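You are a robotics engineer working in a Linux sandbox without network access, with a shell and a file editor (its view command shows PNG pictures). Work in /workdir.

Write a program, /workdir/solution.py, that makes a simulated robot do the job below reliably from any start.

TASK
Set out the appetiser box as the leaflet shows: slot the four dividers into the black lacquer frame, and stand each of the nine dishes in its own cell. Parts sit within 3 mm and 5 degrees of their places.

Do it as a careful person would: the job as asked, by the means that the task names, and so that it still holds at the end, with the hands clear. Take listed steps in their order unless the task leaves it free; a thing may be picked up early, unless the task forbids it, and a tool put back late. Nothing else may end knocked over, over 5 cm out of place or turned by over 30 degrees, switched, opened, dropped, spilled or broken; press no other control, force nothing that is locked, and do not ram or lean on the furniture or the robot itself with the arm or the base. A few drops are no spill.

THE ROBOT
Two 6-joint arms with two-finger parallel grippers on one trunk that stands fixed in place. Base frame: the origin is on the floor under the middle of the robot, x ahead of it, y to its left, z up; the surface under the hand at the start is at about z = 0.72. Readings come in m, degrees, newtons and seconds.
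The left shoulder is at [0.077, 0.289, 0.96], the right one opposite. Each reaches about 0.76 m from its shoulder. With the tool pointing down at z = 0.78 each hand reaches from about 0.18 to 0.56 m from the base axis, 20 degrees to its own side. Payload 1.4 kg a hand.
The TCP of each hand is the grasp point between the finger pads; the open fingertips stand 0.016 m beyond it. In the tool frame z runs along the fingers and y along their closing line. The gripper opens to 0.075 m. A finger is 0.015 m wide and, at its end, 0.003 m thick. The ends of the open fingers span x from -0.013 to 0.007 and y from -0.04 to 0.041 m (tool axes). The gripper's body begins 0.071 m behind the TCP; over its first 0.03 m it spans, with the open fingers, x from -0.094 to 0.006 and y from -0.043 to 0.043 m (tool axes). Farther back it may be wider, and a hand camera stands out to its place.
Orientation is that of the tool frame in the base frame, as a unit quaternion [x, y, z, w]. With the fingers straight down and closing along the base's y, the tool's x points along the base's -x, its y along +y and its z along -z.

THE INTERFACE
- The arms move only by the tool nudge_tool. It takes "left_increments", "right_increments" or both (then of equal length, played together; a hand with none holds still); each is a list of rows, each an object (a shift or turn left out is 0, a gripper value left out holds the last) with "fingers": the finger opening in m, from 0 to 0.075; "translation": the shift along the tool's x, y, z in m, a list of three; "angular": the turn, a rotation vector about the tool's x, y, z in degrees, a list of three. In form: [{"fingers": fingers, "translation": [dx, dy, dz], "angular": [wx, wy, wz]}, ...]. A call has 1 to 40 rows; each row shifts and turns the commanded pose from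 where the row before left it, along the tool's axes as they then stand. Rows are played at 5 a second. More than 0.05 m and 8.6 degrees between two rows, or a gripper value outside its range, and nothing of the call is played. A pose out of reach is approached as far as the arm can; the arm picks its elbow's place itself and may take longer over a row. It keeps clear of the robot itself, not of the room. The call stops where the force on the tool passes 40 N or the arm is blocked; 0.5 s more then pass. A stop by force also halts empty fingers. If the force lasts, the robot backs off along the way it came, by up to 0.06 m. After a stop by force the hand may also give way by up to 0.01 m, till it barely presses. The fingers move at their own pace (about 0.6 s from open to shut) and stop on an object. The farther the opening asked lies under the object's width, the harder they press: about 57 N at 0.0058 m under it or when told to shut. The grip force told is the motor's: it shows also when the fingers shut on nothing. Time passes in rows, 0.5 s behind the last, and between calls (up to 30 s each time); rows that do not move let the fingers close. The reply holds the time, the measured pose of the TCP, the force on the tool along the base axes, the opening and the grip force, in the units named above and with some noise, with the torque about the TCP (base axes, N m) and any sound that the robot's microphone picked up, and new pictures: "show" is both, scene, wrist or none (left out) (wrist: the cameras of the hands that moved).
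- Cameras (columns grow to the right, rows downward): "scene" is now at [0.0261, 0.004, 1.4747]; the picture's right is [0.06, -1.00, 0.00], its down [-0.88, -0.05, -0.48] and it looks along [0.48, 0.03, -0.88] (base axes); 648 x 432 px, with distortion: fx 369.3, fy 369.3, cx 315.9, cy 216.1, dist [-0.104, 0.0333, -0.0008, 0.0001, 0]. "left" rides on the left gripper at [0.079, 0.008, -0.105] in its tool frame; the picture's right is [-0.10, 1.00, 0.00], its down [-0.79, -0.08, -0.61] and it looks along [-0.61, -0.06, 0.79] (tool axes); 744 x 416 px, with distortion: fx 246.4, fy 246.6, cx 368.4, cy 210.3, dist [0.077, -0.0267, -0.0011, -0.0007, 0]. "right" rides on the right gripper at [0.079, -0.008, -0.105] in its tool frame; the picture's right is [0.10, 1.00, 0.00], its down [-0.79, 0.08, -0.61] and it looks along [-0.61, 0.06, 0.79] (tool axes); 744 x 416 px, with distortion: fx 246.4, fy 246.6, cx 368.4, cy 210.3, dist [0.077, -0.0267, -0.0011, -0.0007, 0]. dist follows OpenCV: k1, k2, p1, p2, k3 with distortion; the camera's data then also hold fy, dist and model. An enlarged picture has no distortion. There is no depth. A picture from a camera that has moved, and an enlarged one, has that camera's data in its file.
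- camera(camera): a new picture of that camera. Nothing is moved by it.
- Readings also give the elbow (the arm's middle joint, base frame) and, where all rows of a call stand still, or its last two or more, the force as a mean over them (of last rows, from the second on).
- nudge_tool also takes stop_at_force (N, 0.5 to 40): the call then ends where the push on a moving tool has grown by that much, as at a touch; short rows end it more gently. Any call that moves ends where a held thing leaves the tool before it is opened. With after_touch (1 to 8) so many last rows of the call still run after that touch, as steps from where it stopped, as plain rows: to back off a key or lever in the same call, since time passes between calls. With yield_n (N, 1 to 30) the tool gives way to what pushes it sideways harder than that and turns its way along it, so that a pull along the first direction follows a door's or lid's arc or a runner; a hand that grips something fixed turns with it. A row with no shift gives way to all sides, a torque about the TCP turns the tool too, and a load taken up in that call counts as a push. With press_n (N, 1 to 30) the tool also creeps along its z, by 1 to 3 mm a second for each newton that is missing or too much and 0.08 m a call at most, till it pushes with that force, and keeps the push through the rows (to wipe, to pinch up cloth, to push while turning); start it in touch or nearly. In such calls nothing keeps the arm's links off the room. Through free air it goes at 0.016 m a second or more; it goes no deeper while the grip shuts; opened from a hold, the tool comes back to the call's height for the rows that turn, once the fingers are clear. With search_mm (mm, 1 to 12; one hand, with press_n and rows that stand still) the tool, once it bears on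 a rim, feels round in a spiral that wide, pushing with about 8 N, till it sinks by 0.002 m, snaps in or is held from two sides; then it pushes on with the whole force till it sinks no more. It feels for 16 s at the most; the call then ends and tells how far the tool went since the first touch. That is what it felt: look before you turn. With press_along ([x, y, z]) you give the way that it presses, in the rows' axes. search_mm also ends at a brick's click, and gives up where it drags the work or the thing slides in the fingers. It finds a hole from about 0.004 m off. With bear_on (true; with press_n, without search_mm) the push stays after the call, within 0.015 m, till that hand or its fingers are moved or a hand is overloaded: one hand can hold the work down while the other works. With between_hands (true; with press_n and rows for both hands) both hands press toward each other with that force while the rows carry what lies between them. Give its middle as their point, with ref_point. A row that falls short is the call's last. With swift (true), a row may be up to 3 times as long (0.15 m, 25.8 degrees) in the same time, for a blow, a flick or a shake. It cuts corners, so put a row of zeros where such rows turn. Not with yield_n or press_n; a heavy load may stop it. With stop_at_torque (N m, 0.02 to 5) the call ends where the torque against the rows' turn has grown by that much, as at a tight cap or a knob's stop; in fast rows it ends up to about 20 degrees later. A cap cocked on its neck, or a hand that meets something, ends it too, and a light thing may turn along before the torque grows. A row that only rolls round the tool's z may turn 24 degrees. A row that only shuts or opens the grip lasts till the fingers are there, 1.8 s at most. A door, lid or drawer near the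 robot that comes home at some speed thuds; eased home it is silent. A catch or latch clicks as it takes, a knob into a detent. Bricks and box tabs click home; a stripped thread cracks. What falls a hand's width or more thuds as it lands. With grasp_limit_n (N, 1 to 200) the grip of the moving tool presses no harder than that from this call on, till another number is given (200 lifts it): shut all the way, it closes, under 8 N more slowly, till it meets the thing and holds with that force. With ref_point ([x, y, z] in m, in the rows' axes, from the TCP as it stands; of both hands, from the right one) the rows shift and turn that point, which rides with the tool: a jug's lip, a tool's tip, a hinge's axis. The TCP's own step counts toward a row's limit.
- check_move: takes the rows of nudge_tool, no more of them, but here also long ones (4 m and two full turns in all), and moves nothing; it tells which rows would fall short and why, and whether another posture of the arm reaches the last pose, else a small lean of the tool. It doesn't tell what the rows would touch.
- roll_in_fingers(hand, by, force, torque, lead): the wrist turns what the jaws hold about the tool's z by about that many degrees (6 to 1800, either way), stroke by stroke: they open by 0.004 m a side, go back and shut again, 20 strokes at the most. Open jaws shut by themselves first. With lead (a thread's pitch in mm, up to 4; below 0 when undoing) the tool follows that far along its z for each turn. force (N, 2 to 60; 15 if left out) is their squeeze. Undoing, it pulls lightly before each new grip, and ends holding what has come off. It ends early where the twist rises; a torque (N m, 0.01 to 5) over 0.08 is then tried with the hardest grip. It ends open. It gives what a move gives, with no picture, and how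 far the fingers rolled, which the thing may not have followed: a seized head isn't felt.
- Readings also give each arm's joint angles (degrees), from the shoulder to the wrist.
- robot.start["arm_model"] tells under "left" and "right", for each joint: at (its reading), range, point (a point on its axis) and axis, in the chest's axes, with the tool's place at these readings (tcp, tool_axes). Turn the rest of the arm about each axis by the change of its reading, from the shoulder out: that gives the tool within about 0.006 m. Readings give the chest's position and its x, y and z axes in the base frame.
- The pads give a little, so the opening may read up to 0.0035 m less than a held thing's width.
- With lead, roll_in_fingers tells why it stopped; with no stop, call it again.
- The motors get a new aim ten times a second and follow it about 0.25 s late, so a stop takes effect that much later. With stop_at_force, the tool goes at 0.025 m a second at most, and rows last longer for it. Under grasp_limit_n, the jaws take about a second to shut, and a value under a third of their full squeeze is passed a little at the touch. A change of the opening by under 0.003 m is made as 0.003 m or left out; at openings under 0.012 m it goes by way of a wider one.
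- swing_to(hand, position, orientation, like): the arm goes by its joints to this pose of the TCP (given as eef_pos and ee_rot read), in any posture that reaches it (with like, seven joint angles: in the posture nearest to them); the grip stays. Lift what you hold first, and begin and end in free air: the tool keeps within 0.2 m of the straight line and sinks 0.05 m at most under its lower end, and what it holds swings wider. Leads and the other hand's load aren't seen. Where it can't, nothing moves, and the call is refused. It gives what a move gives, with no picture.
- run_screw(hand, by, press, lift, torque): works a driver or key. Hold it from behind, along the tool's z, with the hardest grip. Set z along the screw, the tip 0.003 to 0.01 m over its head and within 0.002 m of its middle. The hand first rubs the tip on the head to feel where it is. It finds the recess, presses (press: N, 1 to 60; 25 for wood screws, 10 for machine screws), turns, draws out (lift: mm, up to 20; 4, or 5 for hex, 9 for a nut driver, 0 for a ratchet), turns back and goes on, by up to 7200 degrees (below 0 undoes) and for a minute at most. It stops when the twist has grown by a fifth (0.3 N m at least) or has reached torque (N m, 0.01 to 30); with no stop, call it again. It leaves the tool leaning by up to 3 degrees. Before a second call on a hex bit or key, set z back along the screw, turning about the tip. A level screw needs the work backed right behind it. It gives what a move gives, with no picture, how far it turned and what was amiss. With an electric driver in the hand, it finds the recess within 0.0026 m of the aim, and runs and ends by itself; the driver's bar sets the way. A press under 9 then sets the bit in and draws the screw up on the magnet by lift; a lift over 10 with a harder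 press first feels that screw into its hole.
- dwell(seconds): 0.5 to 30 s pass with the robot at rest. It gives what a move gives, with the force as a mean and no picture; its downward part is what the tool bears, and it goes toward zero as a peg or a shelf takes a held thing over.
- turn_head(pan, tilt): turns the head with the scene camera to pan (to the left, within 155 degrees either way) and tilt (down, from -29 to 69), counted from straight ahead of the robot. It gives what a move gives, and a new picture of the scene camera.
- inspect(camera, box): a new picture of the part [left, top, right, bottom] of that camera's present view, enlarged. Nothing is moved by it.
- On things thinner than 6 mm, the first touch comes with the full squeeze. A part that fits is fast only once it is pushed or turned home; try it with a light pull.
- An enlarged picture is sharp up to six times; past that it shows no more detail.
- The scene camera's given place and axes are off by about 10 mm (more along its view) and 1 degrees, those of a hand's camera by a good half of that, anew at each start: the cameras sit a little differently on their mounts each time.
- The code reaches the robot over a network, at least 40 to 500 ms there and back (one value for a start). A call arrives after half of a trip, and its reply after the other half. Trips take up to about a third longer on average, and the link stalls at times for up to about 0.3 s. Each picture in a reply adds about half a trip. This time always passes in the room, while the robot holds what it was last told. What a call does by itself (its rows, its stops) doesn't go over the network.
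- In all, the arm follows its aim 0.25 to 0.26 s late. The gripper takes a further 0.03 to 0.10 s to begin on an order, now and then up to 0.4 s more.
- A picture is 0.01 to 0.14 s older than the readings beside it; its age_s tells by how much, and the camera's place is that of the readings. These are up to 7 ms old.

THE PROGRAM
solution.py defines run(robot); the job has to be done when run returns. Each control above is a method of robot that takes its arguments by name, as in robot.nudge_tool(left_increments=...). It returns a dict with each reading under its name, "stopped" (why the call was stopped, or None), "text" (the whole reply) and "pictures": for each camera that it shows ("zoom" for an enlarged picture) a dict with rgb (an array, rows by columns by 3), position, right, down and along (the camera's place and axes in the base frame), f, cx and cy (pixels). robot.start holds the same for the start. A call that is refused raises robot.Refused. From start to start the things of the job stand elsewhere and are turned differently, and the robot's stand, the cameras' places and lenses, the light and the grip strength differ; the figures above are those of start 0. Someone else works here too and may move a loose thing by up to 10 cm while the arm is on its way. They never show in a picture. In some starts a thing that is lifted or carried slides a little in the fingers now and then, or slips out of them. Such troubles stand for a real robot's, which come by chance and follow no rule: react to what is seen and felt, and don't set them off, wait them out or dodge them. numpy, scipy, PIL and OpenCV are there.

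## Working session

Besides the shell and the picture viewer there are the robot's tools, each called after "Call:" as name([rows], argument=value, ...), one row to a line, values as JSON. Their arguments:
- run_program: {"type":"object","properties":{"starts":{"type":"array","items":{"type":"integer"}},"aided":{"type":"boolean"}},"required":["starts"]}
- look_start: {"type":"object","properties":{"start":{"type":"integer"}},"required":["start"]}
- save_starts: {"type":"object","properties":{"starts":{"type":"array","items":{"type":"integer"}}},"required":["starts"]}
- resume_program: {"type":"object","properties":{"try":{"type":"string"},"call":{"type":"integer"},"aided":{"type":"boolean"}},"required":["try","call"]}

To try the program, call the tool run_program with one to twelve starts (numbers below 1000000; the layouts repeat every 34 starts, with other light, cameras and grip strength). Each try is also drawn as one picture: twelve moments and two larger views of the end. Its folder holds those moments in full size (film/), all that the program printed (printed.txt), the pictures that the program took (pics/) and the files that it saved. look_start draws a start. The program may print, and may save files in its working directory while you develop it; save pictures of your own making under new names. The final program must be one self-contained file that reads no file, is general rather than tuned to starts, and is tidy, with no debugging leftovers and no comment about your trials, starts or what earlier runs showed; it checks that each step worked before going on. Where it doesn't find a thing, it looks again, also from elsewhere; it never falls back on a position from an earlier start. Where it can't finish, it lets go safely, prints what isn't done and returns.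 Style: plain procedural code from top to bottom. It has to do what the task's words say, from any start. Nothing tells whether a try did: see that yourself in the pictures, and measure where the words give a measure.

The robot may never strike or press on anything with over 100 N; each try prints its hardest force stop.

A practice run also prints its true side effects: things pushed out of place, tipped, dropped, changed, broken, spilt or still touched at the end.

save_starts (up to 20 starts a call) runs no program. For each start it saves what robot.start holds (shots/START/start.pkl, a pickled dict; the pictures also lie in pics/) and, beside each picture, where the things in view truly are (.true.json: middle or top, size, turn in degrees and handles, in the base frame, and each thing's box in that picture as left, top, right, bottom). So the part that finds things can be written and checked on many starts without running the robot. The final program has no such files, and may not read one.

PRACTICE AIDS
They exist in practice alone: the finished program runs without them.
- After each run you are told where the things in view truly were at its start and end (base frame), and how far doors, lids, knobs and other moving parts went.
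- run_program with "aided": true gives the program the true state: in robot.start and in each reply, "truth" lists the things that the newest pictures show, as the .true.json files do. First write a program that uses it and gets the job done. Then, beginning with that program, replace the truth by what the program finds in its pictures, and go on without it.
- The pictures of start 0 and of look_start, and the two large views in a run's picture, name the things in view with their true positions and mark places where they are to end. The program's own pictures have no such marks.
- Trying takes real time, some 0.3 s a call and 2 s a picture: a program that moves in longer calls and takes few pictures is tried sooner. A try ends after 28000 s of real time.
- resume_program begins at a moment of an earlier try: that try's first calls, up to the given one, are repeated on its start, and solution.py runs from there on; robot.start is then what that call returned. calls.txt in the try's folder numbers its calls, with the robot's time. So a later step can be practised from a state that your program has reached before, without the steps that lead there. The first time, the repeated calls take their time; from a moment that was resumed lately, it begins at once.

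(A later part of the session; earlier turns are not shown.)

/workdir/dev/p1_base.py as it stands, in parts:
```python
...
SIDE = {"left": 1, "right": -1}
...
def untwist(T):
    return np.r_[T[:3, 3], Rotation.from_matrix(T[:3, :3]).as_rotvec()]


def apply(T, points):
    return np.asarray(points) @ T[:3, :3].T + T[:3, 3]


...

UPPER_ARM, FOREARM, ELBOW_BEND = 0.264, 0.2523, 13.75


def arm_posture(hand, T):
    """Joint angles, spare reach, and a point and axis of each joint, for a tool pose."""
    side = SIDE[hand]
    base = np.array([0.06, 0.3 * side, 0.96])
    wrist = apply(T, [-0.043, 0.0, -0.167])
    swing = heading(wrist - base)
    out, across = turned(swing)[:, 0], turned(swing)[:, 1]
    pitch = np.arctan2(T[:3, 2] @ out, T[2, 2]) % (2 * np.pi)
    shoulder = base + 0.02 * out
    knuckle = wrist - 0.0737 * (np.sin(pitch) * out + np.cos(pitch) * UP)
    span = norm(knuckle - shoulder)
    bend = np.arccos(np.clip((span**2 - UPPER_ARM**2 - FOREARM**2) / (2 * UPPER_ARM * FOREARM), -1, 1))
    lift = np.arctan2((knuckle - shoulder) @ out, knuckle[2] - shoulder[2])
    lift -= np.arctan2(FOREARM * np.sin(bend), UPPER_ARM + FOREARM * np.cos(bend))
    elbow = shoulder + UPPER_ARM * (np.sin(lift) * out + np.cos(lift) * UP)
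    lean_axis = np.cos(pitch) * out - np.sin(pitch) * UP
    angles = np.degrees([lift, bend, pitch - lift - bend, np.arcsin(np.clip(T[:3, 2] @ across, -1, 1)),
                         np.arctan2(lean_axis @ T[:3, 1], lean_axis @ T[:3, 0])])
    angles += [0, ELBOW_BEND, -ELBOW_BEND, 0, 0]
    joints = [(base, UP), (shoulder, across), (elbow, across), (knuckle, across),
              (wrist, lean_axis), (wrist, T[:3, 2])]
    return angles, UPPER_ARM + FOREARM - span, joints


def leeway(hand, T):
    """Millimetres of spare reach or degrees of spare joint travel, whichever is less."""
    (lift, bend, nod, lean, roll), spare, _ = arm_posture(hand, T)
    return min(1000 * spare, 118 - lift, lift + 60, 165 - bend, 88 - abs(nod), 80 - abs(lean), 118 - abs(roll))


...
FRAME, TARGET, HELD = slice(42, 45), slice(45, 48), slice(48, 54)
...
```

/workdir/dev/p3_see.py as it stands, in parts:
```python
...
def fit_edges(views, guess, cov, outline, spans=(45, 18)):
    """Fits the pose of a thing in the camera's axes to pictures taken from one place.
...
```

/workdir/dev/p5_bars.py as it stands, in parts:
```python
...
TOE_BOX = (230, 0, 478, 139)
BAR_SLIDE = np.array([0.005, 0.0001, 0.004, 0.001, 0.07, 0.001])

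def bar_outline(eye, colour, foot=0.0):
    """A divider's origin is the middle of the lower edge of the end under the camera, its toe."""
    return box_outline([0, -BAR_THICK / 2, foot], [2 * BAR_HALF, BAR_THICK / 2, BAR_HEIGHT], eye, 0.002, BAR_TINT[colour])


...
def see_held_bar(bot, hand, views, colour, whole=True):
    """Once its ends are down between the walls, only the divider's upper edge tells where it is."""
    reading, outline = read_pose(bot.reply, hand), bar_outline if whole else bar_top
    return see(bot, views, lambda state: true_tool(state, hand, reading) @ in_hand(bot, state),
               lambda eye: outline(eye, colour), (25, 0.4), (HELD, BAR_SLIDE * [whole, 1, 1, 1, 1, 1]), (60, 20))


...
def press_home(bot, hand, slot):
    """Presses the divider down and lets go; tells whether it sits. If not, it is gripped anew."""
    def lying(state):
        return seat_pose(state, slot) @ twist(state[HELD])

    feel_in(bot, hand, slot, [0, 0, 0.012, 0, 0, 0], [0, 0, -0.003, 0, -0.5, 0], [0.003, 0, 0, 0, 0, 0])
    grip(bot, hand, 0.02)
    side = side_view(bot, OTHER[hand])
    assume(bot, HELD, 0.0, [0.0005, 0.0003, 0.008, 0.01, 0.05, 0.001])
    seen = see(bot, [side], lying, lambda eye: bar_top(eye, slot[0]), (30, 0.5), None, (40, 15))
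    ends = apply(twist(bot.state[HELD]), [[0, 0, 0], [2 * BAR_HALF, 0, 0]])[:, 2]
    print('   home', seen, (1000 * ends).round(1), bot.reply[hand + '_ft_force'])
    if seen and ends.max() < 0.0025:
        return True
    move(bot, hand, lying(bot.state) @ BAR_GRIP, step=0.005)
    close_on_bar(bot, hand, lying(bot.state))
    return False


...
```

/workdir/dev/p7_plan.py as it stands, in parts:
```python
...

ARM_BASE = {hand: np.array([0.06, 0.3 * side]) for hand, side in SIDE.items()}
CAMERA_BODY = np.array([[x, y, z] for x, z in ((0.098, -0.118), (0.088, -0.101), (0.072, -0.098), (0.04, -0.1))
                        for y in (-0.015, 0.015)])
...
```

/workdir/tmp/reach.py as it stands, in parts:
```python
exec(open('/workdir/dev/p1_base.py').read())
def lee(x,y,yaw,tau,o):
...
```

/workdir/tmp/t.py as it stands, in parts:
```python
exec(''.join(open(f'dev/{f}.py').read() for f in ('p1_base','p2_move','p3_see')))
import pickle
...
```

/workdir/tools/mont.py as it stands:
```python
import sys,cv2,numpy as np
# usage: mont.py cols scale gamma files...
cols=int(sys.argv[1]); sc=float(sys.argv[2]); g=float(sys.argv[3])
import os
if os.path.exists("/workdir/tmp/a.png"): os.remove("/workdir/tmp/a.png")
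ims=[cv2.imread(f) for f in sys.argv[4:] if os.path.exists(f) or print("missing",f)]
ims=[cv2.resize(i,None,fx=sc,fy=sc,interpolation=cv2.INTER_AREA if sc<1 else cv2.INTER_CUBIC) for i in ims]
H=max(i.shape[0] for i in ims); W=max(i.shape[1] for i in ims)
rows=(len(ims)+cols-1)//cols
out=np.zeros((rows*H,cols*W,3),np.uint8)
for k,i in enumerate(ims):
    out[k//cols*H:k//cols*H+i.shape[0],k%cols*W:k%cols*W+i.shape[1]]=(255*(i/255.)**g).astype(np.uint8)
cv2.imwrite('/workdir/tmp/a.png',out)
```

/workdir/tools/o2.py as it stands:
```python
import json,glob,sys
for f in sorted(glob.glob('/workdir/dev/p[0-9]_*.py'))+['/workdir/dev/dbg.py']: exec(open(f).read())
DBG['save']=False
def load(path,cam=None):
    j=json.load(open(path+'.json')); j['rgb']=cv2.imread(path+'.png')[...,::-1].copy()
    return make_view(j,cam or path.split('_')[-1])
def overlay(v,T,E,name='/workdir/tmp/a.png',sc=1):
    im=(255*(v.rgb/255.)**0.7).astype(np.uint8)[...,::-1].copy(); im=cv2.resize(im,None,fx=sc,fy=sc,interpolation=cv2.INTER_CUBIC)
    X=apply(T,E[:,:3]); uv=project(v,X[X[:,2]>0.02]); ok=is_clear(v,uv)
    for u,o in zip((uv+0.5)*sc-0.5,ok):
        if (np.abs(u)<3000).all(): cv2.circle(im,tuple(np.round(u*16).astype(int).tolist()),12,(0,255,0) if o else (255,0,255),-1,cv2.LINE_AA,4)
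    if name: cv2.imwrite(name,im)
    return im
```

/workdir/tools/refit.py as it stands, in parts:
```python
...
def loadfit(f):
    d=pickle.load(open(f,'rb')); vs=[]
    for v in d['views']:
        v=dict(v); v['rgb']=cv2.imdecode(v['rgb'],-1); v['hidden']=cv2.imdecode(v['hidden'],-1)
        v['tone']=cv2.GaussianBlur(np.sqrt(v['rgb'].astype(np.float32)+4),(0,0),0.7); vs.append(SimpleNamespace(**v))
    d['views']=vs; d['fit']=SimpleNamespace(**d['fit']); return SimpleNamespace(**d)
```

```bash
cd /workdir && cp -r dev dev_ctx4 && python3 - <<'EOF'
import re
def sub(f,a,b,n=1):
    s=open(f).read(); assert s.count(a)>=1,(f,a); open(f,'w').write(s.replace(a,b) if n==0 else s.replace(a,b,n))
for f in ('p5_bars','p7_plan','p8_dishes','p9_main'):
    s=open(f'dev/{f}.py').read(); open(f'dev/{f}.py','w').write(s.replace("print('  ","note('  "))

# --- base: arm base constant and camera clearance
sub('dev/p1_base.py','''UPPER_ARM, FOREARM, ELBOW_BEND = 0.264, 0.2523, 13.75
''','''UPPER_ARM, FOREARM, ELBOW_BEND = 0.264, 0.2523, 13.75
ARM_BASE = {hand: np.array([0.06, 0.3 * side]) for hand, side in SIDE.items()}
''')
sub('dev/p1_base.py','''    side = SIDE[hand]
    base = np.array([0.06, 0.3 * side, 0.96])
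''','''    base = np.r_[ARM_BASE[hand], 0.96]
''')
sub('dev/p1_base.py','''    """Millimetres of spare reach or degrees of spare joint travel, whichever is less."""
    (lift, bend, nod, lean, roll), spare, _ = arm_posture(hand, T)
    return min(1000 * spare,''','''    """The least of the spare reach and the camera's room to the arm's base in mm, and the joints' in degrees."""
    (lift, bend, nod, lean, roll), spare, _ = arm_posture(hand, T)
    spare = min(spare, norm(apply(T, [0.079, 0, -0.105])[:2] - ARM_BASE[hand]) - 0.15)
    return min(1000 * spare,''')
sub('dev/p7_plan.py','''ARM_BASE = {hand: np.array([0.06, 0.3 * side]) for hand, side in SIDE.items()}
''','')

# --- bars
sub('dev/p5_bars.py','BAR_SLIDE = np.array([0.005,','BAR_SLIDE = np.array([0.012,')
sub('dev/p5_bars.py','lambda eye: outline(eye, colour), (25, 0.4), (HELD, BAR_SLIDE * [whole, 1, 1, 1, 1, 1]), (60, 20))','lambda eye: outline(eye, colour), (25 if whole else 15, 0.4), (HELD, BAR_SLIDE * [whole, 1, 1, 1, 1, 1]), (60, 20))')
sub('dev/p5_bars.py','ends.max() < 0.0025','ends.max() < 0.0055')
EOF
grep -n "sounds\|sound\|heard" -r runs/02*_start*/printed.txt | head; ls runs/023_start42 | head -20; cat runs/023_start42/printed.txt | grep -n "bar\|TROUBLE" | tail -20 | cut -c1-200
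```

```text
calls.txt
d001_frame_s0.jpg
d001_frame_s1.jpg
d002_frame_l0.jpg
d002_frame_l1.jpg
d003_frame_l0.jpg
d003_frame_l1.jpg
d004_frame_l0.jpg
d004_frame_l1.jpg
d005_frame_r0.jpg
d005_frame_r1.jpg
d006_frame_r0.jpg
d006_frame_r1.jpg
d007_frame_r0.jpg
d007_frame_r1.jpg
d008_frame_s0.jpg
d008_frame_s1.jpg
d009_standing_dish_r0.jpg
d010_standing_dish_r0.jpg
d011_standing_dish_r0.jpg
81:   [57] held_bar_l found=17 share=1.00 surprise=0.9/0.6
82:   bar [-0.41 -0.27  8.59 -0.3   0.82 -0.36] held [-0.88 -0.22  0.68  0.11  0.41  0.09] [1, 0, 0] [3.2, -3.4, -2.1]
87:== bar ('pale', 0, -0.03667) [ 0.4398 -0.0261  0.002 ]
89:   [62] racked_bar_l found=248 share=0.95 surprise=1.3/1.3
90:   [63] racked_bar_l found=192 share=0.91 surprise=0.7/0.7
93:   [66] held_bar_r found=154 share=0.74 surprise=2.1/0.5
94:   [67] held_bar_l found=78 share=0.90 surprise=2.3/0.7
95:   bar [ 7.91 -1.76 35.51 -0.29  9.43 -0.17] held [-0.46 -0.18  0.94  0.09  0.91 -0.01] [1, 1, 1] [-0.1, 0.7, 1.5]
98:   [70] held_bar_r found=78 share=0.88 surprise=1.8/0.4
99:   [71] held_bar_l found=18 share=1.00 surprise=0.7/0.5
100:   bar [ 1.63 -0.21 10.12  0.43 10.82 -0.39] held [-0.54 -0.21  1.74  0.07  0.89 -0.01] [1, 0, 0] [3.4, -4.3, 0.3]
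103:   [74] held_bar_r found=91 share=0.95 surprise=0.7/0.1
104:   [75] held_bar_l found=18 share=1.00 surprise=1.0/0.7
105:   bar [-0.75 -0.52 13.46  0.03  0.63 -0.39] held [-0.58 -0.22  2.07  0.06  0.74 -0.02] [1, 0, 0] [-1.9, 4.5, 0.1]
110:== bar ('pale', 0, 0.03667) [ 0.4399 -0.0259  0.0025]
112:   [80] racked_bar_l found=175 share=0.72 surprise=2.0/2.0
113:   [81] racked_bar_l found=141 share=0.68 surprise=0.5/0.5
116:   [84] held_bar_r found=86 share=0.35 surprise=2.9/0.9
117:   [85] held_bar_l found=19 share=0.22 surprise=0.6/0.2
118:TROUBLE the held divider can't be made out
```

```bash
cd /workdir && cat tools/refit.py; ls runs/023_start42/f08[3-5]*
```

```text
exec(open('/workdir/tools/o2.py').read())
def loadfit(f):
    d=pickle.load(open(f,'rb')); vs=[]
    for v in d['views']:
        v=dict(v); v['rgb']=cv2.imdecode(v['rgb'],-1); v['hidden']=cv2.imdecode(v['hidden'],-1)
        v['tone']=cv2.GaussianBlur(np.sqrt(v['rgb'].astype(np.float32)+4),(0,0),0.7); vs.append(SimpleNamespace(**v))
    d['views']=vs; d['fit']=SimpleNamespace(**d['fit']); return SimpleNamespace(**d)
runs/023_start42/f083_frame_r.pkl
runs/023_start42/f084_held_bar_r.pkl
runs/023_start42/f085_held_bar_l.pkl
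```

```bash
cd /workdir && cat tools/o2.py | head -20; cat > tmp/t1.py <<'EOF'
exec(open('/workdir/tools/refit.py').read())
import time
for f in ('f084_held_bar_r','f085_held_bar_l'):
    d=loadfit(f'/workdir/runs/023_start42/{f}.pkl')
    for sx in (0.005,0.012,0.018):
        jump=d.jump.copy(); jump[0,0]+=sx**2-0.005**2
        t=time.time()
        fit=fit_edges(d.views,d.guess,2*d.expected+jump,lambda eye: bar_outline(eye,'pale'),d.spans)
        m=untwist(inv(d.guess)@fit.pose)
        print(f,sx,fit.found,round(fit.share,2),(m[:3]*1000).round(1),np.degrees(m[3:]).round(1),round(time.time()-t,1))
EOF
python3 tmp/t1.py; python3 tools/mont.py 2 1 1 runs/023_start42/d084*.jpg runs/023_start42/d085*.jpg
```

```text
import json,glob,sys
for f in sorted(glob.glob('/workdir/dev/p[0-9]_*.py'))+['/workdir/dev/dbg.py']: exec(open(f).read())
DBG['save']=False
def load(path,cam=None):
    j=json.load(open(path+'.json')); j['rgb']=cv2.imread(path+'.png')[...,::-1].copy()
    return make_view(j,cam or path.split('_')[-1])
def overlay(v,T,E,name='/workdir/tmp/a.png',sc=1):
    im=(255*(v.rgb/255.)**0.7).astype(np.uint8)[...,::-1].copy(); im=cv2.resize(im,None,fx=sc,fy=sc,interpolation=cv2.INTER_CUBIC)
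    X=apply(T,E[:,:3]); uv=project(v,X[X[:,2]>0.02]); ok=is_clear(v,uv)
    for u,o in zip((uv+0.5)*sc-0.5,ok):
        if (np.abs(u)<3000).all(): cv2.circle(im,tuple(np.round(u*16).astype(int).tolist()),12,(0,255,0) if o else (255,0,255),-1,cv2.LINE_AA,4)
    if name: cv2.imwrite(name,im)
    return im
f084_held_bar_r 0.005 82 0.34 [-1.1  0.1  4.2] [0.1 0.8 0. ] 0.9
f084_held_bar_r 0.012 97 0.46 [30.2  0.1  3.8] [ 0.   0.8 -0. ] 0.8
f084_held_bar_r 0.018 92 0.38 [-42.2   0.3   4.6] [0.1 0.9 0.2] 0.8
f085_held_bar_l 0.005 20 0.24 [ 0.7 -0.  -0. ] [-0.  -0.5 -0.1] 0.3
f085_held_bar_l 0.012 21 0.29 [ 6.7 -0.  -0.1] [ 0.  -0.7 -0.1] 0.3
f085_held_bar_l 0.018 22 0.31 [ 6.7 -0.  -0.1] [ 0.  -0.5 -0.1] 0.2
```

View /workdir/tmp/a.png

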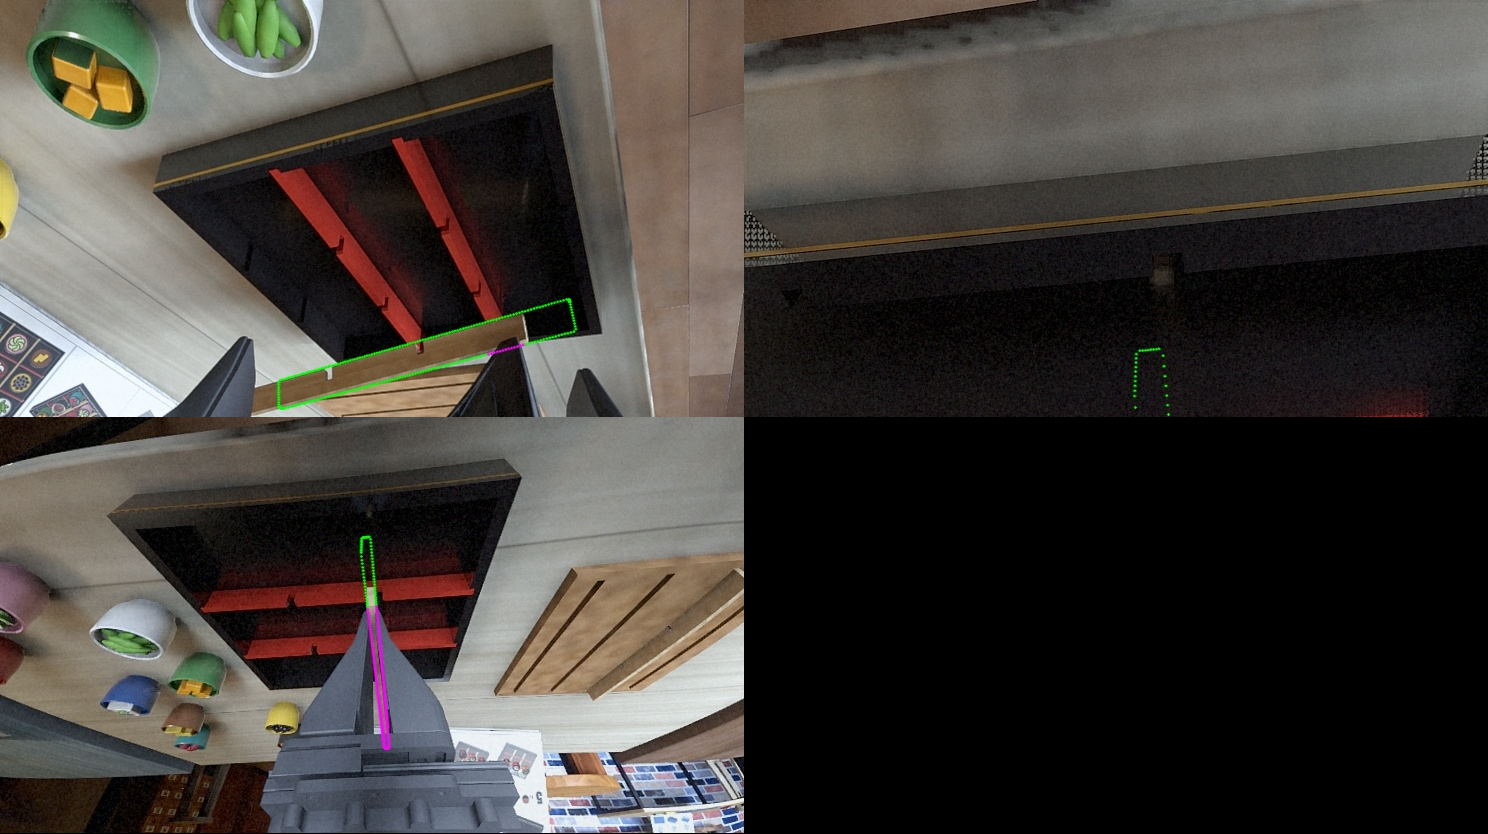

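```bash
cd /workdir && sed -n 84,122p runs/023_start42/printed.txt | cut -c1-200; ls runs/023_start42/film; python3 tools/mont.py 3 0.66 1 runs/023_start42/d062*1.jpg runs/023_start42/d062*0.jpg runs/023_start42/d066*.jpg runs/023_start42/d067*1.jpg runs/023_start42/d074*.jpg runs/023_start42/d077*.jpg runs/023_start42/d078*0.jpg runs/023_start42/d080*0.jpg  runs/023_start42/d081*0.jpg
```

```text
   [59] s_home_r found=72 share=0.94 surprise=0.3/0.3
   home True [2.3 2.3] [-0.2, -0.5, 0.2]
   [60] frame_s found=878 share=0.78 surprise=0.7/0.7
== bar ('pale', 0, -0.03667) [ 0.4398 -0.0261  0.002 ]
   [61] frame_r found=459 share=0.85 surprise=2.7/1.3
   [62] racked_bar_l found=248 share=0.95 surprise=1.3/1.3
   [63] racked_bar_l found=192 share=0.91 surprise=0.7/0.7
   [64] frame_l found=469 share=0.81 surprise=1.2/1.1
   [65] frame_r found=327 share=0.70 surprise=1.8/1.7
   [66] held_bar_r found=154 share=0.74 surprise=2.1/0.5
   [67] held_bar_l found=78 share=0.90 surprise=2.3/0.7
   bar [ 7.91 -1.76 35.51 -0.29  9.43 -0.17] held [-0.46 -0.18  0.94  0.09  0.91 -0.01] [1, 1, 1] [-0.1, 0.7, 1.5]
   [68] frame_l found=439 share=0.83 surprise=1.3/0.8
   [69] frame_r found=324 share=0.75 surprise=1.0/0.8
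   [70] held_bar_r found=78 share=0.88 surprise=1.8/0.4
   [71] held_bar_l found=18 share=1.00 surprise=0.7/0.5
   bar [ 1.63 -0.21 10.12  0.43 10.82 -0.39] held [-0.54 -0.21  1.74  0.07  0.89 -0.01] [1, 0, 0] [3.4, -4.3, 0.3]
   [72] frame_l found=360 share=0.85 surprise=1.2/0.8
   [73] frame_r found=302 share=0.75 surprise=0.8/0.6
   [74] held_bar_r found=91 share=0.95 surprise=0.7/0.1
   [75] held_bar_l found=18 share=1.00 surprise=1.0/0.7
   bar [-0.75 -0.52 13.46  0.03  0.63 -0.39] held [-0.58 -0.22  2.07  0.06  0.74 -0.02] [1, 0, 0] [-1.9, 4.5, 0.1]
   [76] frame_r found=294 share=0.83 surprise=0.6/0.5
   [77] s_home_r found=90 share=0.98 surprise=0.0/0.0
   home True [0.  0.2] [-0.4, 0.8, -1.1]
   [78] frame_s found=1004 share=0.80 surprise=0.4/0.3
== bar ('pale', 0, 0.03667) [ 0.4399 -0.0259  0.0025]
   [79] frame_r found=500 share=0.82 surprise=1.7/1.0
   [80] racked_bar_l found=175 share=0.72 surprise=2.0/2.0
   [81] racked_bar_l found=141 share=0.68 surprise=0.5/0.5
   [82] frame_l found=502 share=0.77 surprise=1.9/1.5
   [83] frame_r found=384 share=0.64 surprise=1.8/0.5
   [84] held_bar_r found=86 share=0.35 surprise=2.9/0.9
   [85] held_bar_l found=19 share=0.22 surprise=0.6/0.2
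TROUBLE the held divider can't be made out
                                                                                                                                                                                                        
3 ["the held divider can't be made out"]
00_0s.png
01_14s.png
02_39s.png
03_67s.png
04_90s.png
05_114s.png
06_143s.png
07_168s.png
08_216s.png
09_275s.png
10_332s.png
11_389s.png
```

View /workdir/tmp/a.png

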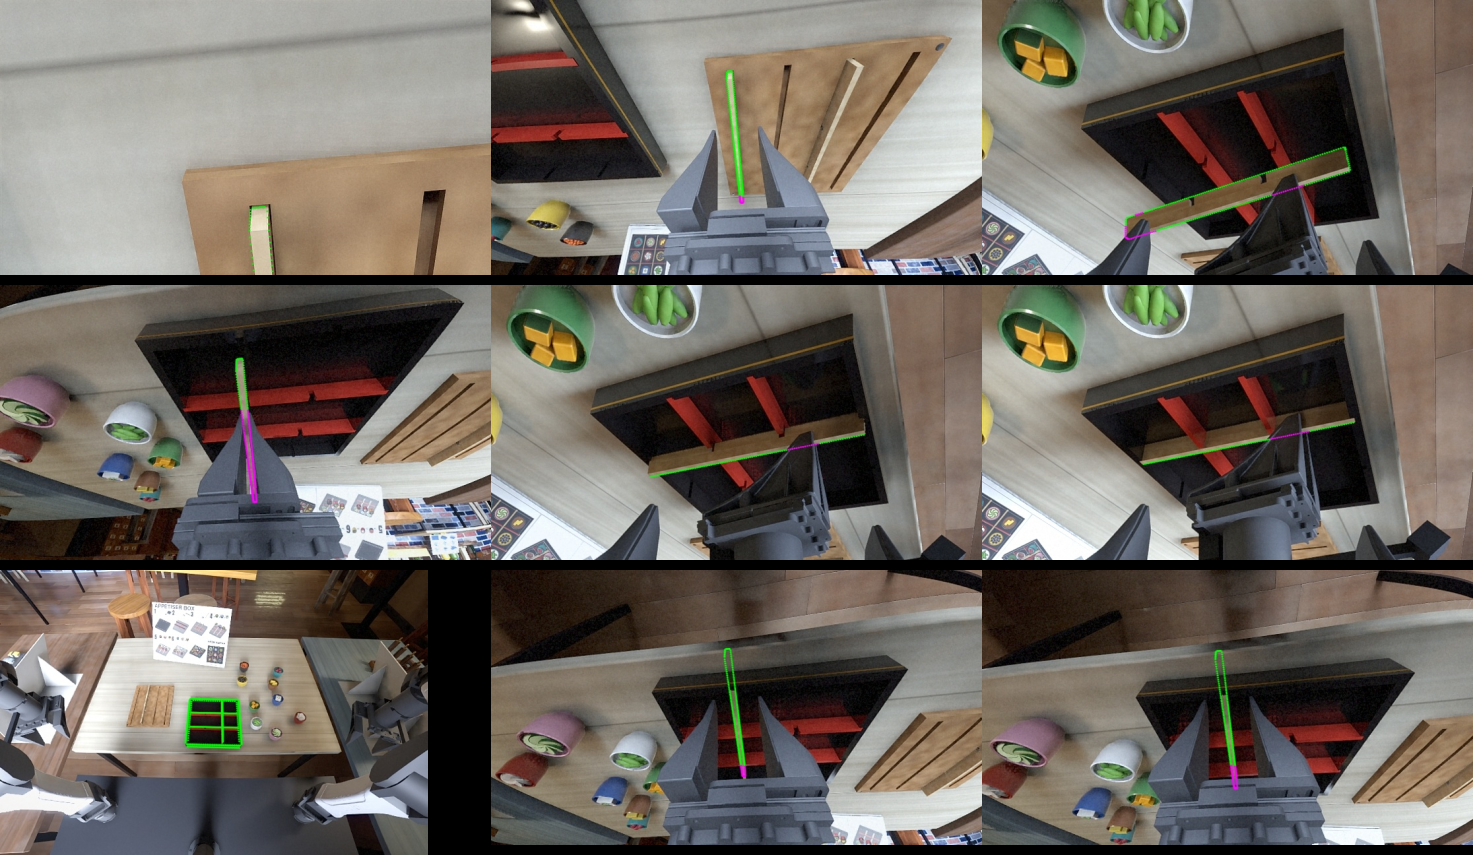

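```bash
cd /workdir && grep -n -B6 -A6 "not in the fingers" runs/023_start36/printed.txt | cut -c1-160 | head -50
```

```text
55-   home True [1.2 2. ] [-1.6, 1.2, 1.1]
56-   [44] frame_s found=832 share=0.74 surprise=0.6/0.6
57-== bar ('pale', 0, -0.03667) [ 0.4446 -0.0287  0.0715]
58-   [45] frame_r found=403 share=0.75 surprise=2.3/1.3
59-   [46] racked_bar_l found=223 share=0.81 surprise=1.1/1.1
60-   [47] racked_bar_l found=190 share=0.88 surprise=1.0/1.0
61:TROUBLE the divider is not in the fingers
62-   [48] frame_s found=815 share=0.73 surprise=0.3/0.3
63-== bar ('pale', 0, -0.03667) [ 0.4447 -0.0284  0.0721]
64-   [49] frame_r found=438 share=0.73 surprise=1.7/0.9
65-   [50] racked_bar_l found=238 share=0.82 surprise=1.1/1.1
66-   [51] racked_bar_l found=177 share=0.81 surprise=1.2/1.2
67-   [52] frame_l found=410 share=0.76 surprise=1.2/1.0
--
84-   home True [-0.3  0.1] [-0.1, -0.3, 0.2]
85-   [66] frame_s found=1000 share=0.79 surprise=0.3/0.2
86-== bar ('pale', 0, 0.03667) [ 0.4446 -0.0282  0.0712]
87-   [67] frame_r found=518 share=0.85 surprise=0.5/0.4
88-   [68] racked_bar_l found=233 share=0.85 surprise=0.8/0.8
89-   [69] racked_bar_l found=165 share=0.77 surprise=0.6/0.6
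90:TROUBLE the divider is not in the fingers
91-   [70] frame_s found=994 share=0.79 surprise=0.2/0.2
92-== bar ('pale', 0, 0.03667) [ 0.4445 -0.0281  0.0711]
93-   [71] frame_r found=516 share=0.77 surprise=0.5/0.4
94-   [72] racked_bar_l found=236 share=0.85 surprise=0.6/0.6
95-   [73] racked_bar_l found=151 share=0.71 surprise=0.8/0.8
96-   [74] frame_l found=540 share=0.85 surprise=2.9/2.1
--
280-   [187] standing_dish_r found=112 share=0.93 surprise=0.3/0.3
281-   set omelette right namespace(spot=array([0.3672, 0.0406]), tilt=0, take_yaw=-27.868783627443182, put_yaw=47.952159223824005)
282-   [188] standing_dish_r found=108 share=0.90 surprise=0.4/0.4
283-   [189] standing_dish_r found=41 share=0.34 surprise=0.4/0.4
284-TROUBLE the omelette dish is not between the fingers
285-                                                                                                                                                            
286:4 ['the divider is not in the fingers', 'the divider is not in the fingers', np.float64(1.7), np.float64(1.9), np.float64(1.2), np.float64(1.3), np.float64(
```

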